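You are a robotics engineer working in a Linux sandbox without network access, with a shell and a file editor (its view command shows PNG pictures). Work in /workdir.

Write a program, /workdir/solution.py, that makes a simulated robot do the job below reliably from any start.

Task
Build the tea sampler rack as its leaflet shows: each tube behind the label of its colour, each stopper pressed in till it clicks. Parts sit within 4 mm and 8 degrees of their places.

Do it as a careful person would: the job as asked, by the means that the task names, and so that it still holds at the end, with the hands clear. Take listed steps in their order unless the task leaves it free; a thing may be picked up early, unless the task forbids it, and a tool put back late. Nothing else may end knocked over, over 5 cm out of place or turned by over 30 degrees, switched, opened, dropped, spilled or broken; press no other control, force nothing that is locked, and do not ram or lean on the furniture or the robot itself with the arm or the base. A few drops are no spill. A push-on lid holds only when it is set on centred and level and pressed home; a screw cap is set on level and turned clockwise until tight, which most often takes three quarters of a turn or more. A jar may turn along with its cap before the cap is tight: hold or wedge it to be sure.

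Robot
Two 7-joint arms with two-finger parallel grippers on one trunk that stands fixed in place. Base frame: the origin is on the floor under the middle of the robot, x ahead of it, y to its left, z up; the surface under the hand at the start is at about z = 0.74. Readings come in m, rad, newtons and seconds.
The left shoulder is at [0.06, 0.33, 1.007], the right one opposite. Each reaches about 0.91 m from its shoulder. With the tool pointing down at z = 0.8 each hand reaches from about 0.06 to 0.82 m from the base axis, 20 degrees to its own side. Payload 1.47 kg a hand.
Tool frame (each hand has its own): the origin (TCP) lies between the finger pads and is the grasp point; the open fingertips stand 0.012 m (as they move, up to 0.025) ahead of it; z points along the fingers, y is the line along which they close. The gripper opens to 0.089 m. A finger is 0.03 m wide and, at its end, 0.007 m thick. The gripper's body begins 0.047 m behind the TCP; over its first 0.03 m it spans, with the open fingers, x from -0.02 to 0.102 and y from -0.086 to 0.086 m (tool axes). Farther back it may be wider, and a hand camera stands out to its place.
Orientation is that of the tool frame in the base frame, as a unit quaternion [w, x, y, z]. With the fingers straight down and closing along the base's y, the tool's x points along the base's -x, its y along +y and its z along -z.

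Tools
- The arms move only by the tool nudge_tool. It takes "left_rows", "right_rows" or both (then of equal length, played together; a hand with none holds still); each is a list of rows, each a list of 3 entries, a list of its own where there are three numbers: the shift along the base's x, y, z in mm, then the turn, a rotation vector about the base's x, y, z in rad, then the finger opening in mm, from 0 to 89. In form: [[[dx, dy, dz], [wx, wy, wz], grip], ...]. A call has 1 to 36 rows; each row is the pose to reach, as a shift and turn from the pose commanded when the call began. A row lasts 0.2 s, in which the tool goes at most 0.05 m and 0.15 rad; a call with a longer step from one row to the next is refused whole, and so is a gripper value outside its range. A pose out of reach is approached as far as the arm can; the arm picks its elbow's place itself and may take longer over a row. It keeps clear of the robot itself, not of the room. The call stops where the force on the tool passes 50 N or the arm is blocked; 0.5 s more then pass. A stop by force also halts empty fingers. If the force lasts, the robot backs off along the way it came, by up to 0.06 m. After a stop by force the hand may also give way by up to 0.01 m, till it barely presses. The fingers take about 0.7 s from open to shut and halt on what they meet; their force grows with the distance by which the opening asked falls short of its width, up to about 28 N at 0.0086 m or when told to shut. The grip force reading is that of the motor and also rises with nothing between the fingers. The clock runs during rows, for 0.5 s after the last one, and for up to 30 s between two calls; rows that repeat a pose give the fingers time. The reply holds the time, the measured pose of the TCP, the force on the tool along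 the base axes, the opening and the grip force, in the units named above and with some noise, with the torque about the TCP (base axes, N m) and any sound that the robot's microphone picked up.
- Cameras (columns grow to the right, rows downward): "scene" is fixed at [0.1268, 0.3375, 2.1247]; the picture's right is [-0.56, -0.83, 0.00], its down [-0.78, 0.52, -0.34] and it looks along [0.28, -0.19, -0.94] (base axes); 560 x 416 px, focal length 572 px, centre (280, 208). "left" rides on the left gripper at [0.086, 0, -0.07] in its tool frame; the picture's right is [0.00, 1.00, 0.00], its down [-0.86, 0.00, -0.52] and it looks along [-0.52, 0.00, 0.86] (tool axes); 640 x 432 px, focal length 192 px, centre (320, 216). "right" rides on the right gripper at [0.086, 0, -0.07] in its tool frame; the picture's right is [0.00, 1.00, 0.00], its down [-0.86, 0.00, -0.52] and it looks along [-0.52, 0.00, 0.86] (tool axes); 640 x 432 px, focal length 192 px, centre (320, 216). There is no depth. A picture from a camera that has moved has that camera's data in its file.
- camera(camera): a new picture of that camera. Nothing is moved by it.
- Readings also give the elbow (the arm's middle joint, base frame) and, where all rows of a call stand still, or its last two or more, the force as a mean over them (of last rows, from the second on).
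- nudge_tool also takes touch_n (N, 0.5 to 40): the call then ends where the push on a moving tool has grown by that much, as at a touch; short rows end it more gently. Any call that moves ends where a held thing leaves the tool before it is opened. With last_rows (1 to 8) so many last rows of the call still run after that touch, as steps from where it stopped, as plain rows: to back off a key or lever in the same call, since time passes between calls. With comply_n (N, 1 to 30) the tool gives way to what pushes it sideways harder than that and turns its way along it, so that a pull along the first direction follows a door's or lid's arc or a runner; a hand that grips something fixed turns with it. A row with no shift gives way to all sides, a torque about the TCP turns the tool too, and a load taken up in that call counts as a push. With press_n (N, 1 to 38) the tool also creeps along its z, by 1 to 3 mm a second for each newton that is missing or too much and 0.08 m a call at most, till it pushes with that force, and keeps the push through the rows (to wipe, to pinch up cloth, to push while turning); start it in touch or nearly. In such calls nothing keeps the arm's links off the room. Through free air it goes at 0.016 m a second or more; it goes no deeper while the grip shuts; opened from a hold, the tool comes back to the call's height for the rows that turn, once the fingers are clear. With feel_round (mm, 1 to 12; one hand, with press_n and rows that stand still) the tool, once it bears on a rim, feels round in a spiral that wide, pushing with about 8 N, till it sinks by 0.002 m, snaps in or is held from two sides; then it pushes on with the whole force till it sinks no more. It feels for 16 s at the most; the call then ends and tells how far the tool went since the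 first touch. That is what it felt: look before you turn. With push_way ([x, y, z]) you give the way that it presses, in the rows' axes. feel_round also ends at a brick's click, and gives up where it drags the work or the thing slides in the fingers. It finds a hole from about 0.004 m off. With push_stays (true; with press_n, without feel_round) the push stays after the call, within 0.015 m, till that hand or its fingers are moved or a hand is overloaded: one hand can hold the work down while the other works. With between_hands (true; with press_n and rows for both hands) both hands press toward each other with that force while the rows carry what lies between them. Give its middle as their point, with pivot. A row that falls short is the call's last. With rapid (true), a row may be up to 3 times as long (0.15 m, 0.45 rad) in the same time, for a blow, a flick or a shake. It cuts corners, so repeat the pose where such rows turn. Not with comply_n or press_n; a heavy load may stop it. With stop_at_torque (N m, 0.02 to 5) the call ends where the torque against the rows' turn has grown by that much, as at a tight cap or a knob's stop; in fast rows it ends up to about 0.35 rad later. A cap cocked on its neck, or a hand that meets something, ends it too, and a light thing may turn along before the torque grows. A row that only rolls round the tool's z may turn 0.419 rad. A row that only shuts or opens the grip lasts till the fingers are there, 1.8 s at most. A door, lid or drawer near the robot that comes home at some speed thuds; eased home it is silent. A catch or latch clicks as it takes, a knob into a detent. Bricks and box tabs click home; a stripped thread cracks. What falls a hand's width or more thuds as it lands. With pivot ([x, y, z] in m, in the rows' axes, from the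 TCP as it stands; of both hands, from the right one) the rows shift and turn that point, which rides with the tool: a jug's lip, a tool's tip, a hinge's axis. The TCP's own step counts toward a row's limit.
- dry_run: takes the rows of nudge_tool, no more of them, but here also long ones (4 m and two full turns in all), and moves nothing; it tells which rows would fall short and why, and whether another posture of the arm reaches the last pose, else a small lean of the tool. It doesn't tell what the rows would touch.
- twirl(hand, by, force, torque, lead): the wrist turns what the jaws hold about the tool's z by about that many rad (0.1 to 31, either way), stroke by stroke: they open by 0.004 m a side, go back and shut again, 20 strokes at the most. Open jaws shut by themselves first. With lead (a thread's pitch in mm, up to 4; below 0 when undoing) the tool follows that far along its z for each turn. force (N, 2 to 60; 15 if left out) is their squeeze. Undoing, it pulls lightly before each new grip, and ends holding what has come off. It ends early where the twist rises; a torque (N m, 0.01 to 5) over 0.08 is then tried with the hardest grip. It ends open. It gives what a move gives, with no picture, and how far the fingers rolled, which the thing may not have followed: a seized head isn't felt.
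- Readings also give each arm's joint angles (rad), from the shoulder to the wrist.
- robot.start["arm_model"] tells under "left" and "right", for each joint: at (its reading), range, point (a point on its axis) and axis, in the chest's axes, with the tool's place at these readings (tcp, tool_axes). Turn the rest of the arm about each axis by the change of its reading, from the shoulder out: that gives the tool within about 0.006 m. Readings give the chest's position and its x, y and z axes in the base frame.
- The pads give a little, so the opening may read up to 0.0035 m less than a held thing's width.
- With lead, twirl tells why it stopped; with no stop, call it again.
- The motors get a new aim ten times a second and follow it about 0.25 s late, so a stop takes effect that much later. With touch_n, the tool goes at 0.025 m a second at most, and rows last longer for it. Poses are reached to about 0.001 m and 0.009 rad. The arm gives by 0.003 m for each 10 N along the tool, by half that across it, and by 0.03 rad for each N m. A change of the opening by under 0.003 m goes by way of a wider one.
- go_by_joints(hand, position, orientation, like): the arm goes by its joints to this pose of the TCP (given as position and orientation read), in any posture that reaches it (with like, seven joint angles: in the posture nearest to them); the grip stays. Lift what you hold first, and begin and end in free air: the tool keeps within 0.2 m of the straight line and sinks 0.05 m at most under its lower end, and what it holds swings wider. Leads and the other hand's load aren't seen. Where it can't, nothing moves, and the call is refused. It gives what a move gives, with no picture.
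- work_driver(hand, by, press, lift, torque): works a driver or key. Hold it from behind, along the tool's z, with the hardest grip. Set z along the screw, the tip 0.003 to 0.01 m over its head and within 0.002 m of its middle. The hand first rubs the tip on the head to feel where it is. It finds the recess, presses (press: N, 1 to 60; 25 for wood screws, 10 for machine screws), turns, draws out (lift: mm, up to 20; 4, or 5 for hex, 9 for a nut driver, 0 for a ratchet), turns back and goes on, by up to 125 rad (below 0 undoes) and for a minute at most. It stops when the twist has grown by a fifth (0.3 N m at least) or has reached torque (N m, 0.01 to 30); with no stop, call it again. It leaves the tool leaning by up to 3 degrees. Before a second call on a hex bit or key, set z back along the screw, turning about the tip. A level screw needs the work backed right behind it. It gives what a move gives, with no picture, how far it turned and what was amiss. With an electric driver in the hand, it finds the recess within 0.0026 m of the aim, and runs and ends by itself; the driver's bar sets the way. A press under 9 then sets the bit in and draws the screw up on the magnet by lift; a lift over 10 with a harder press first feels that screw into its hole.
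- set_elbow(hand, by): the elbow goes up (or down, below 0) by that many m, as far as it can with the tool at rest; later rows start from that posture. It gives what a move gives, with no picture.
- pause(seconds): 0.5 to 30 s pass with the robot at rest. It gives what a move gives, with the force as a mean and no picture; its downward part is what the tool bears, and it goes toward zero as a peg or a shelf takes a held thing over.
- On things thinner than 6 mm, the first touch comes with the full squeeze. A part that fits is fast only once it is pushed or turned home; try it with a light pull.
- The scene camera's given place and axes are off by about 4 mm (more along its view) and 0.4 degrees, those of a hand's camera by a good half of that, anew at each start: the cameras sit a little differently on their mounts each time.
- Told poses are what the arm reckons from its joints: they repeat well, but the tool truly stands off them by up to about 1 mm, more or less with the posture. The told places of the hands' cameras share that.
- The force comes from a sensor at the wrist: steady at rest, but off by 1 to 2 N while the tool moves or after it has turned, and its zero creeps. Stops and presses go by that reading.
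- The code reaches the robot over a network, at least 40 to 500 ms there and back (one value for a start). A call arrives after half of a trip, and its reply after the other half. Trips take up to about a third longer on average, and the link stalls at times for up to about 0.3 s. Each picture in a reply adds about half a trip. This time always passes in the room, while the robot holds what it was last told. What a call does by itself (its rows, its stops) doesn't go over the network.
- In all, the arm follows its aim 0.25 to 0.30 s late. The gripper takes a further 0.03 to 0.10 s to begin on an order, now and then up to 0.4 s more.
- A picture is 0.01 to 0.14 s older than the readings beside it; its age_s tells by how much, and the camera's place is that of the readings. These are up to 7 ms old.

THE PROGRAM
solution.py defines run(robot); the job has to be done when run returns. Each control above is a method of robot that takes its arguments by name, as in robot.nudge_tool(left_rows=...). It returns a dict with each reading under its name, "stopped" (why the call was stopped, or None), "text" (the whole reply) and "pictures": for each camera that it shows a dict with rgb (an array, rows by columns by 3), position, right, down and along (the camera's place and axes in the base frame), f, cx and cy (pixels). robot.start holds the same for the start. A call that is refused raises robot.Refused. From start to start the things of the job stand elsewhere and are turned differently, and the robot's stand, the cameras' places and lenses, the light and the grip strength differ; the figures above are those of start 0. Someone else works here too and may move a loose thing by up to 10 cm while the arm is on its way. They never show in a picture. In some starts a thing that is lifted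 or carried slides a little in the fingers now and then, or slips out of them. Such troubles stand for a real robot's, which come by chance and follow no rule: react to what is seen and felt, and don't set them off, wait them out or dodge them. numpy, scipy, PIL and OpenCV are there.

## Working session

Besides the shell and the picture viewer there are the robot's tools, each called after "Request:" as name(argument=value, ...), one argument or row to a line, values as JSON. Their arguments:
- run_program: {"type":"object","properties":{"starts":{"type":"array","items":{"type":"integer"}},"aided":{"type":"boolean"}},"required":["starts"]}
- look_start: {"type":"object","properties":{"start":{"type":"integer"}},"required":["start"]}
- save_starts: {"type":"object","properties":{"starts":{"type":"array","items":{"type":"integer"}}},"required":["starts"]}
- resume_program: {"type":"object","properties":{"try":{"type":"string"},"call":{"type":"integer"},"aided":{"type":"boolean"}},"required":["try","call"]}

Start 0 reads:
t: 0.0
left_position: [0.4246, 0.1841, 1.0795]
left_orientation: [0.0, -0.001, 1.0, 0.0]
left_force: [0.0, 0.0, 0.0]
left_moment: [0.0, 0.0, 0.0]
left_opening: 0.0888
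left_grasp_force: 0.1
left_joint angles: [0.674, -0.3, -0.246, 2.016, -0.073, 1.419, -2.691]
left_elbow: [0.0379, 0.3639, 1.3019]
right_position: [0.4311, -0.1683, 1.0616]
right_orientation: [0.001, 0.0, 1.0, 0.0]
right_force: [0.0, 0.0, 0.0]
right_moment: [0.0, 0.0, 0.0]
right_opening: 0.0888
right_grasp_force: 0.1
right_joint angles: [1.475, -0.435, -0.867, 2.021, -0.332, 1.421, -2.433]
right_elbow: [0.091, -0.4261, 1.287]
chest position: [-0.0001, 0.0, 1.007]
chest axes: [[1.0, 0.0004, 0.0], [-0.0004, 1.0, 0.0], [0.0, 0.0, 1.0]]
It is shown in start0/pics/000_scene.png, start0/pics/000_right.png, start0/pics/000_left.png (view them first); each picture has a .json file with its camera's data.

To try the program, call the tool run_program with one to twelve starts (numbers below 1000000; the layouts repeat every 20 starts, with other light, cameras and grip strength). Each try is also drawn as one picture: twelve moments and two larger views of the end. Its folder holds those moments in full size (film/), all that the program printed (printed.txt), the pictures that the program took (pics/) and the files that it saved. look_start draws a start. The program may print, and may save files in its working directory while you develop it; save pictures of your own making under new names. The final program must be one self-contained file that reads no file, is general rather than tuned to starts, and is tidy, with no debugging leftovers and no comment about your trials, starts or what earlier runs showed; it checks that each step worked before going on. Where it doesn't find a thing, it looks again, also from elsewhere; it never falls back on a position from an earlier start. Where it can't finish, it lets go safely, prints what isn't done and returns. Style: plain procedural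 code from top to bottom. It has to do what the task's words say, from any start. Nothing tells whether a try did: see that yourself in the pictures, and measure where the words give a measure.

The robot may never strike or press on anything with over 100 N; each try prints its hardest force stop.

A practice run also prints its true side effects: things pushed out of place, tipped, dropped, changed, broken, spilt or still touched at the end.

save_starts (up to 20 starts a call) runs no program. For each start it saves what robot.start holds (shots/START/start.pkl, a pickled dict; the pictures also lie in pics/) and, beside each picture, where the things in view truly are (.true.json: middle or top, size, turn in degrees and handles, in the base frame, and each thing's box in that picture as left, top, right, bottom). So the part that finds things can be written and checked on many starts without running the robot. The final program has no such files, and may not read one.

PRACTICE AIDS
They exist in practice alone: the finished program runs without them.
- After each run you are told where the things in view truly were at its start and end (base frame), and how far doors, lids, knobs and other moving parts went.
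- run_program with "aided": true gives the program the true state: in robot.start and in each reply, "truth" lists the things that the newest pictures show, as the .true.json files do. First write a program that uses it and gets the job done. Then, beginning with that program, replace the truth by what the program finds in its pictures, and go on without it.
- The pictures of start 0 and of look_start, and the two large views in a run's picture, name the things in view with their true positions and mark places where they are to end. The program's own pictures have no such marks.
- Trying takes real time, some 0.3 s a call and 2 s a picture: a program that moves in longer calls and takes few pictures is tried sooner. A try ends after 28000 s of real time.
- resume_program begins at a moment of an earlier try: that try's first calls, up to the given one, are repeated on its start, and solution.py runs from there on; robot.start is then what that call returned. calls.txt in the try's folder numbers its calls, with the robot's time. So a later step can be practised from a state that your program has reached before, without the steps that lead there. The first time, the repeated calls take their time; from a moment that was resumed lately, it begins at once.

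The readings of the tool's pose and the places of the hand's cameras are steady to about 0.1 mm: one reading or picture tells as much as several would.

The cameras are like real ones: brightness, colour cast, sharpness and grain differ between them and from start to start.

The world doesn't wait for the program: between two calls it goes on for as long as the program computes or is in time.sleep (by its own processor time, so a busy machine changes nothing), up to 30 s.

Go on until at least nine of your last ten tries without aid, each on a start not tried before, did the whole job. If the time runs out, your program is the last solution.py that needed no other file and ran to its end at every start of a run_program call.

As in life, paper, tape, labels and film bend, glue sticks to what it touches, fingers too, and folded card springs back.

```bash
cd /workdir; ls -laR . | head -50; cat start0/pics/*.json; nproc; free -g; python3 -V
```

```text
.:
total 16
drwxr-xr-x  4 agent agent 4096 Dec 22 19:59 .
drwxr-xr-x 22 root  root  4096 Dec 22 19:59 ..
drwxr-xr-x  2 agent agent 4096 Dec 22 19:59 pics
drwxr-xr-x  3 agent agent 4096 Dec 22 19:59 start0

./pics:
total 8
drwxr-xr-x 2 agent agent 4096 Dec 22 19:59 .
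drwxr-xr-x 4 agent agent 4096 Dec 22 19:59 ..

./start0:
total 12
drwxr-xr-x 3 agent agent 4096 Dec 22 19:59 .
drwxr-xr-x 4 agent agent 4096 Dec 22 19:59 ..
drwxr-xr-x 2 agent agent 4096 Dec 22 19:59 pics

./start0/pics:
total 1196
drwxr-xr-x 2 agent agent   4096 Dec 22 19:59 .
drwxr-xr-x 3 agent agent   4096 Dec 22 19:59 ..
-rw-r--r-- 1 agent agent    194 Jan  1  1970 000_left.json
-rw-r--r-- 1 agent agent 380961 Jan  1  1970 000_left.png
-rw-r--r-- 1 agent agent    195 Jan  1  1970 000_right.json
-rw-r--r-- 1 agent agent 411326 Jan  1  1970 000_right.png
-rw-r--r-- 1 agent agent    198 Jan  1  1970 000_scene.json
-rw-r--r-- 1 agent agent 402834 Jan  1  1970 000_scene.png
{"position": [0.3387, 0.1838, 1.1506], "right": [-0.0028, 1.0, 0.0008], "down": [0.8564, 0.002, 0.5162], "along": [0.5162, 0.0021, -0.8564], "f": 191.6, "cx": 320.0, "cy": 216.0, "age_s": 0.051}{"position": [0.3449, -0.1693, 1.1315], "right": [-0.002, 1.0, 0.0001], "down": [0.8555, 0.0017, 0.5177], "along": [0.5177, 0.0012, -0.8555], "f": 191.6, "cx": 320.0, "cy": 216.0, "age_s": 0.047}{"position": [0.1268, 0.3375, 2.1247], "right": [-0.5573, -0.8303, 0.0], "down": [-0.7799, 0.5234, -0.3433], "along": [0.285, -0.1913, -0.9392], "f": 571.5, "cx": 280.0, "cy": 208.0, "age_s": 0.108}2
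               total        used        free      shared  buff/cache   available
Mem:               3           0           3           0           0           3
Swap:              0           0           0
Python 3.13.15
```

View /workdir/start0/pics/000_scene.png

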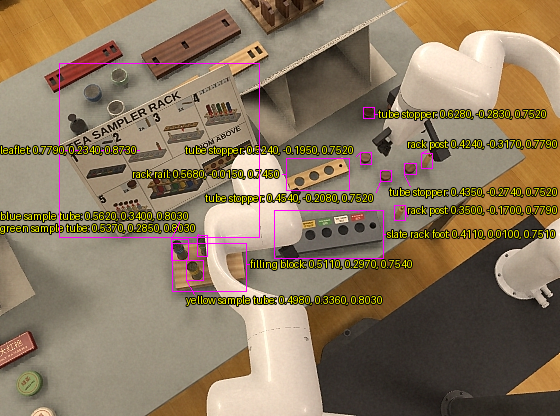

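View /workdir/start0/pics/000_right.png

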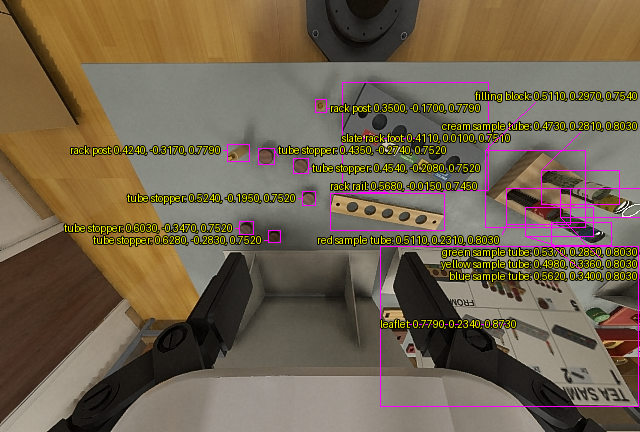

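View /workdir/start0/pics/000_left.png

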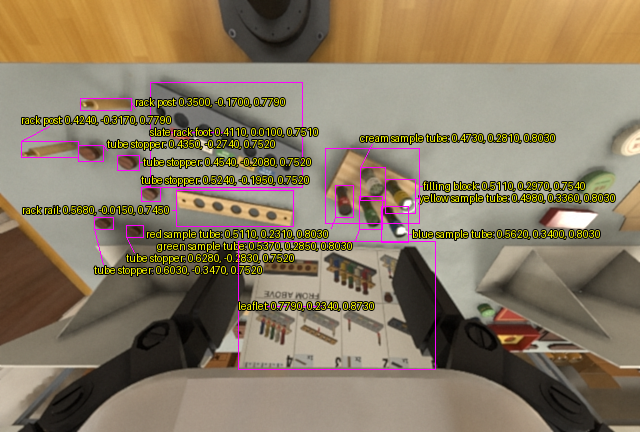

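Request:
save_starts(
  starts=[0,1,2,3,4,5,6,7,8,9,10,11,12,13,14,15,16,17,18,19],
)

```text
shots/0: start.pkl, pics/000_scene.true.json, pics/000_right.true.json, pics/000_left.true.json
shots/1: start.pkl, pics/000_scene.true.json, pics/000_right.true.json, pics/000_left.true.json
shots/2: start.pkl, pics/000_scene.true.json, pics/000_right.true.json, pics/000_left.true.json
shots/3: start.pkl, pics/000_scene.true.json, pics/000_right.true.json, pics/000_left.true.json
shots/4: start.pkl, pics/000_scene.true.json, pics/000_right.true.json, pics/000_left.true.json
shots/5: start.pkl, pics/000_scene.true.json, pics/000_right.true.json, pics/000_left.true.json
shots/6: start.pkl, pics/000_scene.true.json, pics/000_right.true.json, pics/000_left.true.json
shots/7: start.pkl, pics/000_scene.true.json, pics/000_right.true.json, pics/000_left.true.json
shots/8: start.pkl, pics/000_scene.true.json, pics/000_right.true.json, pics/000_left.true.json
shots/9: start.pkl, pics/000_scene.true.json, pics/000_right.true.json, pics/000_left.true.json
shots/10: start.pkl, pics/000_scene.true.json, pics/000_right.true.json, pics/000_left.true.json
shots/11: start.pkl, pics/000_scene.true.json, pics/000_right.true.json, pics/000_left.true.json
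shots/12: start.pkl, pics/000_scene.true.json, pics/000_right.true.json, pics/000_left.true.json
shots/13: start.pkl, pics/000_scene.true.json, pics/000_right.true.json, pics/000_left.true.json
shots/14: start.pkl, pics/000_scene.true.json, pics/000_right.true.json, pics/000_left.true.json
shots/15: start.pkl, pics/000_scene.true.json, pics/000_right.true.json, pics/000_left.true.json
shots/16: start.pkl, pics/000_scene.true.json, pics/000_right.true.json, pics/000_left.true.json
shots/17: start.pkl, pics/000_scene.true.json, pics/000_right.true.json, pics/000_left.true.json
shots/18: start.pkl, pics/000_scene.true.json, pics/000_right.true.json, pics/000_left.true.json
shots/19: start.pkl, pics/000_scene.true.json, pics/000_right.true.json, pics/000_left.true.json
```

```bash
cd /workdir; ls -R shots/0; cat shots/0/pics/000_right.true.json; echo; python3 -c "
import pickle
d=pickle.load(open('shots/0/start.pkl','rb'))
for k,v in d.items():
    if k=='pictures':
        for c,p in v.items(): print(c,{a:(b if a!='rgb' else b.shape) for a,b in p.items()})
    else: print(k,':',v)
"
```

```text
shots/0:
pics
start.pkl

shots/0/pics:
000_left.json
000_left.png
000_left.true.json
000_right.json
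000_right.png
000_right.true.json
000_scene.json
000_scene.png
000_scene.true.json
{"time_s": 0.0, "things": [{"name": "slate rack foot", "centre": [0.411, 0.01, 0.751], "size": [0.27, 0.08, 0.022], "yaw": 65.0, "tilt": 0, "foot_top_z": [0.74, 0.762], "box": [342, 82, 488, 190]}, {"name": "rack post", "centre": [0.35, -0.17, 0.779], "size": [0.016, 0.016, 0.078], "yaw": -60.0, "tilt": 0, "foot_top_z": [0.74, 0.818], "box": [315, 99, 326, 112]}, {"name": "rack post", "centre": [0.424, -0.317, 0.779], "size": [0.016, 0.016, 0.078], "yaw": -94.0, "tilt": 0, "foot_top_z": [0.74, 0.818], "box": [227, 144, 249, 161]}, {"name": "rack rail", "centre": [0.568, -0.015, 0.745], "size": [0.264, 0.042, 0.01], "yaw": -102.0, "tilt": 0, "foot_top_z": [0.74, 0.75], "box": [330, 193, 444, 230]}, {"name": "red sample tube", "centre": [0.511, 0.231, 0.803], "size": [0.025, 0.025, 0.115], "yaw": -115.0, "tilt": 0, "foot_top_z": [0.746, 0.861], "box": [506, 188, 570, 224]}, {"name": "cream sample tube", "centre": [0.473, 0.281, 0.803], "size": [0.025, 0.025, 0.115], "yaw": -115.0, "tilt": 0, "foot_top_z": [0.746, 0.861], "box": [541, 170, 619, 204]}, {"name": "green sample tube", "centre": [0.537, 0.285, 0.803], "size": [0.025, 0.025, 0.115], "yaw": -115.0, "tilt": 0, "foot_top_z": [0.746, 0.861], "box": [525, 207, 593, 236]}, {"name": "yellow sample tube", "centre": [0.498, 0.336, 0.803], "size": [0.025, 0.025, 0.115], "yaw": -115.0, "tilt": 0, "foot_top_z": [0.746, 0.861], "box": [560, 188, 640, 217]}, {"name": "blue sample tube", "centre": [0.562, 0.34, 0.803], "size": [0.025, 0.025, 0.115], "yaw": -115.0, "tilt": 0, "foot_top_z": [0.746, 0.861], "box": [551, 222, 611, 245]}, {"name": "tube stopper", "centre": [0.524, -0.195, 0.752], "size": [0.028, 0.028, 0.024], "yaw": -99.0, "tilt": 0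, "foot_top_z": [0.74, 0.763], "box": [302, 191, 315, 205]}, {"name": "tube stopper", "centre": [0.435, -0.274, 0.752], "size": [0.028, 0.028, 0.024], "yaw": -54.0, "tilt": 0, "foot_top_z": [0.74, 0.763], "box": [258, 148, 274, 164]}, {"name": "tube stopper", "centre": [0.628, -0.283, 0.752], "size": [0.028, 0.028, 0.024], "yaw": -85.0, "tilt": 0, "foot_top_z": [0.74, 0.763], "box": [268, 230, 280, 242]}, {"name": "tube stopper", "centre": [0.454, -0.208, 0.752], "size": [0.028, 0.028, 0.024], "yaw": -98.0, "tilt": 0, "foot_top_z": [0.74, 0.763], "box": [293, 158, 308, 173]}, {"name": "tube stopper", "centre": [0.603, -0.347, 0.752], "size": [0.028, 0.028, 0.024], "yaw": -106.0, "tilt": 0, "foot_top_z": [0.74, 0.763], "box": [239, 221, 253, 234]}, {"name": "filling block", "centre": [0.511, 0.297, 0.754], "size": [0.17, 0.106, 0.028], "yaw": -115.0, "tilt": 0, "foot_top_z": [0.74, 0.768], "box": [485, 150, 585, 227]}, {"name": "leaflet", "centre": [0.779, 0.234, 0.873], "size": [0.42, 0.193, 0.265], "yaw": -94.0, "tilt": 0, "foot_top_z": [0.74, 1.005], "box": [380, 246, 638, 406]}]}
stopped : None
text : t: 0.0
left_position: [0.4246, 0.1841, 1.0795]
left_orientation: [0.0, -0.001, 1.0, 0.0]
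left_force: [0.0, 0.0, 0.0]
left_moment: [0.0, 0.0, 0.0]
left_opening: 0.0888
left_grasp_force: 0.1
left_joint angles: [0.674, -0.3, -0.246, 2.016, -0.073, 1.419, -2.691]
left_elbow: [0.0379, 0.3639, 1.3019]
right_position: [0.4311, -0.1683, 1.0616]
right_orientation: [0.001, 0.0, 1.0, 0.0]
right_force: [0.0, 0.0, 0.0]
right_moment: [0.0, 0.0, 0.0]
right_opening: 0.0888
right_grasp_force: 0.1
right_joint angles: [1.475, -0.435, -0.867, 2.021, -0.332, 1.421, -2.433]
right_elbow: [0.091, -0.4261, 1.287]
chest position: [-0.0001, 0.0, 1.007]
chest axes: [[1.0, 0.0004, 0.0], [-0.0004, 1.0, 0.0], [0.0, 0.0, 1.0]]
t : 0.0
left_position : [0.4246, 0.1841, 1.0795]
left_orientation : [0.0, -0.001, 1.0, 0.0]
left_force : [0.0, 0.0, 0.0]
left_moment : [0.0, 0.0, 0.0]
left_opening : 0.0888
left_grasp_force : 0.1
left_joint angles : [0.674, -0.3, -0.246, 2.016, -0.073, 1.419, -2.691]
left_elbow : [0.0379, 0.3639, 1.3019]
right_position : [0.4311, -0.1683, 1.0616]
right_orientation : [0.001, 0.0, 1.0, 0.0]
right_force : [0.0, 0.0, 0.0]
right_moment : [0.0, 0.0, 0.0]
right_opening : 0.0888
right_grasp_force : 0.1
right_joint angles : [1.475, -0.435, -0.867, 2.021, -0.332, 1.421, -2.433]
right_elbow : [0.091, -0.4261, 1.287]
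chest position : [-0.0001, 0.0, 1.007]
chest axes : [[1.0, 0.0004, 0.0], [-0.0004, 1.0, 0.0], [0.0, 0.0, 1.0]]
scene {'position': array([0.1268, 0.3375, 2.1247]), 'right': array([-0.5573, -0.8303,  0.    ]), 'down': array([-0.7799,  0.5234, -0.3433]), 'along': array([ 0.285 , -0.1913, -0.9392]), 'f': 571.5, 'cx': 280.0, 'cy': 208.0, 'age_s': 0.108, 'rgb': (416, 560, 3)}
right {'position': array([ 0.3449, -0.1693,  1.1315]), 'right': array([-2.e-03,  1.e+00,  1.e-04]), 'down': array([0.8555, 0.0017, 0.5177]), 'along': array([ 0.5177,  0.0012, -0.8555]), 'f': 191.6, 'cx': 320.0, 'cy': 216.0, 'age_s': 0.047, 'rgb': (432, 640, 3)}
left {'position': array([0.3387, 0.1838, 1.1506]), 'right': array([-2.8e-03,  1.0e+00,  8.0e-04]), 'down': array([0.8564, 0.002 , 0.5162]), 'along': array([ 0.5162,  0.0021, -0.8564]), 'f': 191.6, 'cx': 320.0, 'cy': 216.0, 'age_s': 0.051, 'rgb': (432, 640, 3)}
arm_model : {'left': {'at': [0.6737, -0.3002, -0.24662, 2.01498, -0.07313, 1.4193, -2.69182], 'range': [[-3.05433, 3.05433], [-2.02458, 2.05949], [-3.05433, 3.05433], [-0.05236, 3.15905], [-3.05433, 3.05433], [-1.65806, 3.10669], [-3.05433, 3.05433]], 'point': [[0.06, 0.33, 0.0], [0.06, 0.33, 0.0], [-0.0077, 0.3841, 0.2799], [0.0383, 0.3637, 0.2949], [0.3563, 0.2169, 0.3194], [0.3563, 0.2169, 0.3194], [0.4247, 0.184, 0.2224]], 'axis': [[0.0, 0.0, -1.0], [0.6239, 0.7815, 0.0], [0.2312, -0.1845, -0.9553], [0.4227, 0.9034, -0.0722], [-0.8906, 0.4288, 0.1516], [0.4338, 0.901, 0.0], [0.0006, -0.0004, 1.0]], 'slides': [False, False, False, False, False, False, False], 'tcp': [0.4246, 0.184, 0.0726], 'tool_axes': [[-1.0, -0.0011, 0.0006], [-0.0011, 1.0, 0.0004], [-0.0006, 0.0004, -1.0]]}, 'right': {'at': [1.47498, -0.43529, -0.86656, 2.02161, -0.33214, 1.42017, -2.43369], 'range': [[-3.05433, 3.05433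], [-2.02458, 2.05949], [-3.05433, 3.05433], [-0.05236, 3.15905], [-3.05433, 3.05433], [-1.65806, 3.10669], [-3.05433, 3.05433]], 'point': [[0.06, -0.33, 0.0], [0.06, -0.33, 0.0], [0.0482, -0.453, 0.2657], [0.091, -0.4261, 0.28], [0.3729, -0.2178, 0.3013], [0.3729, -0.2178, 0.3013], [0.4307, -0.1684, 0.2044]], 'axis': [[0.0, 0.0, 1.0], [-0.9954, 0.0957, 0.0], [-0.0404, -0.4197, 0.9068], [-0.5783, 0.7499, 0.3213], [0.751, 0.6432, -0.1494], [-0.6506, 0.7594, -0.0011], [0.0012, -0.0004, -1.0]], 'slides': [False, False, False, False, False, False, False], 'tcp': [0.4309, -0.1685, 0.0546], 'tool_axes': [[-1.0, -0.0004, -0.0012], [-0.0004, 1.0, -0.0004], [0.0012, -0.0004, -1.0]]}}
```

```bash
cd /workdir; mkdir -p tmp; python3 -c "
import pickle,cv2,numpy as np
ims=[]
for s in range(20):
    d=pickle.load(open(f'shots/{s}/start.pkl','rb'))
    im=d['pictures']['scene']['rgb'][:,:,::-1].copy()
    cv2.putText(im,str(s),(5,25),0,0.8,(0,0,255),2)
    ims.append(im)
print([i.shape for i in ims])
for k in range(0,20,6):
    g=ims[k:k+6]
    while len(g)<6:g.append(np.zeros_like(ims[0]))
    cv2.imwrite(f'tmp/scene{k}.png',np.vstack([np.hstack(g[:3]),np.hstack(g[3:])]))
d=pickle.load(open(f'shots/0/start.pkl','rb'))
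im=d['pictures']['scene']['rgb'][:,:,::-1]
cv2.imwrite('tmp/leaf.png',cv2.resize(im[55:245,50:270],None,fx=5,fy=5,interpolation=cv2.INTER_CUBIC))
"
python3 -c "
import json
for s in range(20):
    T={}
    print('---',s)
    best=[]
    for c in ['scene','left','right']:
        for t in json.load(open(f'/workdir/shots/{s}/pics/000_{c}.true.json'))['things']:
            T[(t['name'],tuple(t['centre']))]=t
    for k,t in sorted(T.items()):
        if 'stopper' in k[0] or 'sample' in k[0] or 'post' in k[0]:
            print(t['name'].replace(' sample tube','').replace('tube ','').replace('rack ',''),t['centre'][:2],end=';')
    print()
    for k,t in sorted(T.items()):
        if not('stopper' in k[0] or 'sample' in k[0] or 'post' in k[0]):
            print('   ',t['name'],t['centre'],t['size'],t['yaw'],t['tilt'])
    print('   ',{(k[0].split()[-1],tuple(t['size']),t['tilt'],t['centre'][2]) for k,t in T.items() if ('stopper' in k[0] or 'sample' in k[0] or 'post' in k[0])})
"
```

```text
[(416, 560, 3), (416, 560, 3), (416, 560, 3), (416, 560, 3), (416, 560, 3), (416, 560, 3), (416, 560, 3), (416, 560, 3), (416, 560, 3), (416, 560, 3), (416, 560, 3), (416, 560, 3), (416, 560, 3), (416, 560, 3), (416, 560, 3), (416, 560, 3), (416, 560, 3), (416, 560, 3), (416, 560, 3), (416, 560, 3)]
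--- 0
blue [0.562, 0.34];cream [0.473, 0.281];green [0.537, 0.285];post [0.35, -0.17];post [0.424, -0.317];red [0.511, 0.231];stopper [0.435, -0.274];stopper [0.454, -0.208];stopper [0.524, -0.195];stopper [0.603, -0.347];stopper [0.628, -0.283];yellow [0.498, 0.336];
    filling block [0.511, 0.297, 0.754] [0.17, 0.106, 0.028] -115.0 0
    leaflet [0.779, 0.234, 0.873] [0.42, 0.193, 0.265] -94.0 0
    rack rail [0.568, -0.015, 0.745] [0.264, 0.042, 0.01] -102.0 0
    slate rack foot [0.411, 0.01, 0.751] [0.27, 0.08, 0.022] 65.0 0
    {('tube', (0.025, 0.025, 0.115), 0, 0.803), ('stopper', (0.028, 0.028, 0.024), 0, 0.752), ('post', (0.016, 0.016, 0.078), 0, 0.779)}
--- 1
blue [0.432, 0.269];cream [0.409, 0.165];green [0.452, 0.212];post [0.272, -0.291];post [0.336, -0.245];red [0.472, 0.156];stopper [0.319, -0.448];stopper [0.339, -0.333];stopper [0.371, -0.473];stopper [0.402, -0.353];stopper [0.499, -0.351];yellow [0.39, 0.222];
    filling block [0.426, 0.203, 0.754] [0.17, 0.106, 0.028] -71.0 0
    leaflet [0.678, 0.176, 0.873] [0.42, 0.193, 0.265] -99.0 0
    rack rail [0.447, -0.151, 0.745] [0.264, 0.042, 0.01] -68.0 0
    slate rack foot [0.275, 0.074, 0.751] [0.27, 0.08, 0.022] 94.0 0
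    {('tube', (0.025, 0.025, 0.115), 0, 0.803), ('stopper', (0.028, 0.028, 0.024), 0, 0.752), ('post', (0.016, 0.016, 0.078), 0, 0.779)}
--- 2
blue [0.428, 0.341];cream [0.392, 0.242];green [0.441, 0.283];post [0.307, -0.33];post [0.388, -0.216];red [0.453, 0.224];stopper [0.367, -0.266];stopper [0.413, -0.44];stopper [0.439, -0.313];stopper [0.446, -0.227];stopper [0.478, -0.401];yellow [0.38, 0.3];
    filling block [0.413, 0.277, 0.754] [0.17, 0.106, 0.028] -78.0 0
    leaflet [0.709, 0.203, 0.873] [0.42, 0.193, 0.265] -94.0 0
    rack rail [0.532, -0.119, 0.745] [0.264, 0.042, 0.01] -92.0 0
    slate rack foot [0.352, -0.031, 0.751] [0.27, 0.08, 0.022] 128.0 0
    {('tube', (0.025, 0.025, 0.115), 0, 0.803), ('stopper', (0.028, 0.028, 0.024), 0, 0.752), ('post', (0.016, 0.016, 0.078), 0, 0.779)}
--- 3
blue [0.535, 0.365];cream [0.482, 0.274];green [0.537, 0.305];post [0.295, -0.212];post [0.394, -0.172];red [0.538, 0.246];stopper [0.34, -0.299];stopper [0.399, -0.224];stopper [0.402, -0.301];stopper [0.464, -0.178];stopper [0.542, -0.288];yellow [0.48, 0.334];
    filling block [0.509, 0.305, 0.754] [0.17, 0.106, 0.028] -88.0 0
    leaflet [0.707, 0.221, 0.873] [0.42, 0.193, 0.265] -93.0 0
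    rack rail [0.529, -0.029, 0.745] [0.264, 0.042, 0.01] -88.0 0
    slate rack foot [0.387, 0.004, 0.751] [0.27, 0.08, 0.022] -108.0 0
    {('tube', (0.025, 0.025, 0.115), 0, 0.803), ('stopper', (0.028, 0.028, 0.024), 0, 0.752), ('post', (0.016, 0.016, 0.078), 0, 0.779)}
--- 4
blue [0.451, 0.315];cream [0.385, 0.232];green [0.444, 0.256];post [0.385, -0.218];post [0.395, -0.296];red [0.438, 0.196];stopper [0.45, -0.328];stopper [0.475, -0.263];stopper [0.52, -0.282];stopper [0.592, -0.31];stopper [0.613, -0.356];yellow [0.392, 0.291];
    filling block [0.416, 0.259, 0.754] [0.17, 0.106, 0.028] -96.0 0
    leaflet [0.781, -0.27, 0.873] [0.42, 0.193, 0.265] 90.0 0
    rack rail [0.61, -0.025, 0.745] [0.264, 0.042, 0.01] -81.0 0
    slate rack foot [0.459, -0.027, 0.751] [0.27, 0.08, 0.022] 108.0 0
    {('tube', (0.025, 0.025, 0.115), 0, 0.803), ('stopper', (0.028, 0.028, 0.024), 0, 0.752), ('post', (0.016, 0.016, 0.078), 0, 0.779)}
--- 5
blue [0.373, 0.371];cream [0.376, 0.265];green [0.406, 0.321];post [0.283, -0.231];post [0.37, -0.167];red [0.44, 0.271];stopper [0.373, -0.257];stopper [0.482, -0.181];stopper [0.54, -0.203];stopper [0.547, -0.328];stopper [0.555, -0.146];yellow [0.343, 0.315];
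    filling block [0.383, 0.306, 0.754] [0.17, 0.106, 0.028] -56.0 0
    leaflet [0.731, -0.17, 0.873] [0.42, 0.193, 0.265] 90.0 0
    rack rail [0.534, 0.304, 0.745] [0.264, 0.042, 0.01] 87.0 0
    slate rack foot [0.391, 0.014, 0.751] [0.27, 0.08, 0.022] 124.0 0
    {('tube', (0.025, 0.025, 0.115), 0, 0.803), ('stopper', (0.028, 0.028, 0.024), 0, 0.752), ('post', (0.016, 0.016, 0.078), 0, 0.779)}
--- 6
blue [0.301, 0.338];cream [0.273, 0.236];green [0.318, 0.281];post [0.256, -0.229];post [0.347, -0.227];red [0.335, 0.223];stopper [0.331, -0.378];stopper [0.387, -0.28];stopper [0.393, -0.233];stopper [0.531, -0.277];stopper [0.533, -0.223];yellow [0.256, 0.294];
    filling block [0.291, 0.273, 0.754] [0.17, 0.106, 0.028] -74.0 0
    leaflet [0.681, 0.26, 0.873] [0.42, 0.193, 0.265] -89.0 0
    rack rail [0.525, -0.002, 0.745] [0.264, 0.042, 0.01] 99.0 0
    slate rack foot [0.37, -0.037, 0.751] [0.27, 0.08, 0.022] -103.0 0
    {('tube', (0.025, 0.025, 0.115), 0, 0.803), ('stopper', (0.028, 0.028, 0.024), 0, 0.752), ('post', (0.016, 0.016, 0.078), 0, 0.779)}
--- 7
blue [0.544, 0.157];cream [0.456, 0.099];green [0.519, 0.103];post [0.244, -0.342];post [0.255, -0.279];red [0.494, 0.048];stopper [0.302, -0.291];stopper [0.321, -0.338];stopper [0.398, -0.325];stopper [0.452, -0.316];stopper [0.521, -0.344];yellow [0.481, 0.153];
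    filling block [0.494, 0.114, 0.754] [0.17, 0.106, 0.028] -115.0 0
    leaflet [0.681, -0.27, 0.873] [0.42, 0.193, 0.265] 90.0 0
    rack rail [0.525, -0.138, 0.745] [0.264, 0.042, 0.01] 83.0 0
    slate rack foot [0.343, -0.094, 0.751] [0.27, 0.08, 0.022] -86.0 0
    {('tube', (0.025, 0.025, 0.115), 0, 0.803), ('stopper', (0.028, 0.028, 0.024), 0, 0.752), ('post', (0.016, 0.016, 0.078), 0, 0.779)}
--- 8
blue [0.437, 0.246];cream [0.35, 0.185];green [0.414, 0.191];post [0.342, -0.321];post [0.451, -0.304];red [0.39, 0.135];stopper [0.29, -0.34];stopper [0.359, -0.376];stopper [0.404, -0.283];stopper [0.412, -0.4];stopper [0.516, -0.321];yellow [0.374, 0.24];
    filling block [0.388, 0.201, 0.754] [0.17, 0.106, 0.028] -113.0 0
    leaflet [0.681, -0.32, 0.873] [0.42, 0.193, 0.265] 90.0 0
    rack rail [0.28, -0.16, 0.745] [0.264, 0.042, 0.01] 92.0 0
    slate rack foot [0.454, -0.099, 0.751] [0.27, 0.08, 0.022] -104.0 0
    {('tube', (0.025, 0.025, 0.115), 0, 0.803), ('stopper', (0.028, 0.028, 0.024), 0, 0.752), ('post', (0.016, 0.016, 0.078), 0, 0.779)}
--- 9
blue [0.525, 0.388];cream [0.427, 0.345];green [0.491, 0.338];post [0.496, -0.219];post [0.519, -0.126];red [0.456, 0.289];stopper [0.446, -0.271];stopper [0.551, -0.179];stopper [0.644, -0.247];stopper [0.677, -0.139];stopper [0.691, -0.072];yellow [0.462, 0.395];
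    filling block [0.468, 0.354, 0.754] [0.17, 0.106, 0.028] -125.0 0
    leaflet [0.831, -0.12, 0.873] [0.42, 0.193, 0.265] 90.0 0
    rack rail [0.657, 0.111, 0.745] [0.264, 0.042, 0.01] -91.0 0
    slate rack foot [0.502, 0.043, 0.751] [0.27, 0.08, 0.022] 55.0 0
    {('tube', (0.025, 0.025, 0.115), 0, 0.803), ('stopper', (0.028, 0.028, 0.024), 0, 0.752), ('post', (0.016, 0.016, 0.078), 0, 0.779)}
--- 10
blue [0.51, 0.405];cream [0.45, 0.318];green [0.507, 0.345];post [0.351, -0.176];post [0.414, -0.142];red [0.504, 0.285];stopper [0.451, -0.24];stopper [0.498, -0.336];stopper [0.512, -0.165];stopper [0.537, -0.111];stopper [0.624, -0.188];yellow [0.453, 0.378];
    filling block [0.479, 0.346, 0.754] [0.17, 0.106, 0.028] -93.0 0
    leaflet [0.785, 0.346, 0.873] [0.42, 0.193, 0.265] -86.0 0
    rack rail [0.624, -0.008, 0.745] [0.264, 0.042, 0.01] -89.0 0
    slate rack foot [0.476, 0.063, 0.751] [0.27, 0.08, 0.022] 70.0 0
    {('tube', (0.025, 0.025, 0.115), 0, 0.803), ('stopper', (0.028, 0.028, 0.024), 0, 0.752), ('post', (0.016, 0.016, 0.078), 0, 0.779)}
--- 11
blue [0.557, 0.439];cream [0.548, 0.333];green [0.584, 0.385];post [0.41, -0.072];post [0.485, -0.072];red [0.611, 0.332];stopper [0.441, -0.259];stopper [0.479, -0.125];stopper [0.493, -0.266];stopper [0.527, -0.199];stopper [0.635, -0.129];yellow [0.521, 0.387];
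    filling block [0.559, 0.373, 0.754] [0.17, 0.106, 0.028] -63.0 0
    leaflet [0.781, -0.12, 0.873] [0.42, 0.193, 0.265] 90.0 0
    rack rail [0.555, 0.134, 0.745] [0.264, 0.042, 0.01] -55.0 0
    slate rack foot [0.382, 0.308, 0.751] [0.27, 0.08, 0.022] 92.0 0
    {('tube', (0.025, 0.025, 0.115), 0, 0.803), ('stopper', (0.028, 0.028, 0.024), 0, 0.752), ('post', (0.016, 0.016, 0.078), 0, 0.779)}
--- 12
blue [0.501, 0.305];cream [0.461, 0.206];green [0.511, 0.245];post [0.415, -0.26];post [0.458, -0.211];red [0.521, 0.186];stopper [0.378, -0.423];stopper [0.42, -0.357];stopper [0.512, -0.235];stopper [0.558, -0.341];stopper [0.584, -0.25];yellow [0.451, 0.265];
    filling block [0.483, 0.241, 0.754] [0.17, 0.106, 0.028] -80.0 0
    leaflet [0.731, -0.27, 0.873] [0.42, 0.193, 0.265] 90.0 0
    rack rail [0.52, -0.05, 0.745] [0.264, 0.042, 0.01] -99.0 0
    slate rack foot [0.365, -0.031, 0.751] [0.27, 0.08, 0.022] 104.0 0
    {('tube', (0.025, 0.025, 0.115), 0, 0.803), ('stopper', (0.028, 0.028, 0.024), 0, 0.752), ('post', (0.016, 0.016, 0.078), 0, 0.779)}
--- 13
blue [0.508, 0.312];cream [0.481, 0.209];green [0.526, 0.255];post [0.317, -0.235];post [0.416, -0.301];red [0.544, 0.197];stopper [0.367, -0.348];stopper [0.37, -0.271];stopper [0.424, -0.236];stopper [0.472, -0.21];stopper [0.539, -0.28];yellow [0.464, 0.267];
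    filling block [0.499, 0.246, 0.754] [0.17, 0.106, 0.028] -73.0 0
    leaflet [0.731, -0.22, 0.873] [0.42, 0.193, 0.265] 90.0 0
    rack rail [0.546, -0.052, 0.745] [0.264, 0.042, 0.01] -94.0 0
    slate rack foot [0.374, -0.024, 0.751] [0.27, 0.08, 0.022] -126.0 0
    {('tube', (0.025, 0.025, 0.115), 0, 0.803), ('stopper', (0.028, 0.028, 0.024), 0, 0.752), ('post', (0.016, 0.016, 0.078), 0, 0.779)}
--- 14
blue [0.495, 0.37];cream [0.435, 0.282];green [0.493, 0.31];post [0.364, -0.125];post [0.472, -0.161];red [0.49, 0.25];stopper [0.264, -0.209];stopper [0.331, -0.23];stopper [0.35, -0.316];stopper [0.404, -0.179];stopper [0.532, -0.143];yellow [0.438, 0.342];
    filling block [0.465, 0.311, 0.754] [0.17, 0.106, 0.028] -92.0 0
    leaflet [0.692, 0.314, 0.873] [0.42, 0.193, 0.265] -88.0 0
    rack rail [0.467, 0.026, 0.745] [0.264, 0.042, 0.01] -83.0 0
    slate rack foot [0.295, 0.04, 0.751] [0.27, 0.08, 0.022] -71.0 0
    {('tube', (0.025, 0.025, 0.115), 0, 0.803), ('stopper', (0.028, 0.028, 0.024), 0, 0.752), ('post', (0.016, 0.016, 0.078), 0, 0.779)}
--- 15
blue [0.473, 0.381];cream [0.419, 0.29];green [0.474, 0.321];post [0.382, -0.176];post [0.525, -0.14];red [0.476, 0.261];stopper [0.326, -0.15];stopper [0.381, -0.268];stopper [0.459, -0.159];stopper [0.553, -0.265];stopper [0.576, -0.125];yellow [0.417, 0.35];
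    filling block [0.446, 0.321, 0.754] [0.17, 0.106, 0.028] -88.0 0
    leaflet [0.757, 0.277, 0.873] [0.42, 0.193, 0.265] -92.0 0
    rack rail [0.593, 0.114, 0.745] [0.264, 0.042, 0.01] -92.0 0
    slate rack foot [0.405, 0.028, 0.751] [0.27, 0.08, 0.022] 130.0 0
    {('tube', (0.025, 0.025, 0.115), 0, 0.803), ('stopper', (0.028, 0.028, 0.024), 0, 0.752), ('post', (0.016, 0.016, 0.078), 0, 0.779)}
--- 16
blue [0.448, 0.415];cream [0.433, 0.31];green [0.472, 0.36];post [0.344, -0.128];post [0.346, -0.275];red [0.497, 0.305];stopper [0.345, -0.204];stopper [0.371, -0.317];stopper [0.408, -0.234];stopper [0.53, -0.219];stopper [0.54, -0.27];yellow [0.409, 0.365];
    filling block [0.447, 0.349, 0.754] [0.17, 0.106, 0.028] -66.0 0
    leaflet [0.681, -0.17, 0.873] [0.42, 0.193, 0.265] 90.0 0
    rack rail [0.48, -0.029, 0.745] [0.264, 0.042, 0.01] 105.0 0
    slate rack foot [0.35, 0.079, 0.751] [0.27, 0.08, 0.022] 85.0 0
    {('tube', (0.025, 0.025, 0.115), 0, 0.803), ('stopper', (0.028, 0.028, 0.024), 0, 0.752), ('post', (0.016, 0.016, 0.078), 0, 0.779)}
--- 17
blue [0.493, 0.394];cream [0.425, 0.313];green [0.484, 0.335];post [0.312, -0.147];post [0.338, -0.204];red [0.476, 0.275];stopper [0.397, -0.318];stopper [0.452, -0.17];stopper [0.528, -0.263];stopper [0.529, -0.186];stopper [0.578, -0.193];yellow [0.433, 0.372];
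    filling block [0.457, 0.339, 0.754] [0.17, 0.106, 0.028] -98.0 0
    leaflet [0.742, 0.274, 0.873] [0.42, 0.193, 0.265] -91.0 0
    rack rail [0.536, -0.007, 0.745] [0.264, 0.042, 0.01] 60.0 0
    slate rack foot [0.364, 0.029, 0.751] [0.27, 0.08, 0.022] 82.0 0
    {('tube', (0.025, 0.025, 0.115), 0, 0.803), ('stopper', (0.028, 0.028, 0.024), 0, 0.752), ('post', (0.016, 0.016, 0.078), 0, 0.779)}
--- 18
blue [0.704, 0.282];cream [0.636, 0.201];green [0.695, 0.223];post [0.451, -0.212];post [0.496, -0.268];red [0.687, 0.164];stopper [0.454, -0.357];stopper [0.573, -0.259];stopper [0.613, -0.207];stopper [0.673, -0.19];stopper [0.69, -0.279];yellow [0.644, 0.26];
    filling block [0.668, 0.227, 0.754] [0.17, 0.106, 0.028] -98.0 0
    rack rail [0.68, -0.026, 0.745] [0.264, 0.042, 0.01] -89.0 0
    slate rack foot [0.495, -0.048, 0.751] [0.27, 0.08, 0.022] -134.0 0
    {('tube', (0.025, 0.025, 0.115), 0, 0.803), ('stopper', (0.028, 0.028, 0.024), 0, 0.752), ('post', (0.016, 0.016, 0.078), 0, 0.779)}
--- 19
blue [0.351, 0.3];cream [0.307, 0.203];green [0.359, 0.24];post [0.248, -0.166];post [0.345, -0.159];red [0.367, 0.181];stopper [0.284, -0.326];stopper [0.389, -0.261];stopper [0.402, -0.209];stopper [0.513, -0.229];stopper [0.528, -0.124];yellow [0.3, 0.263];
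    filling block [0.331, 0.237, 0.754] [0.17, 0.106, 0.028] -83.0 0
    leaflet [0.681, -0.17, 0.873] [0.42, 0.193, 0.265] 90.0 0
    rack rail [0.522, 0.118, 0.745] [0.264, 0.042, 0.01] 85.0 0
    slate rack foot [0.331, -0.01, 0.751] [0.27, 0.08, 0.022] 31.0 0
    {('tube', (0.025, 0.025, 0.115), 0, 0.803), ('stopper', (0.028, 0.028, 0.024), 0, 0.752), ('post', (0.016, 0.016, 0.078), 0, 0.779)}
```

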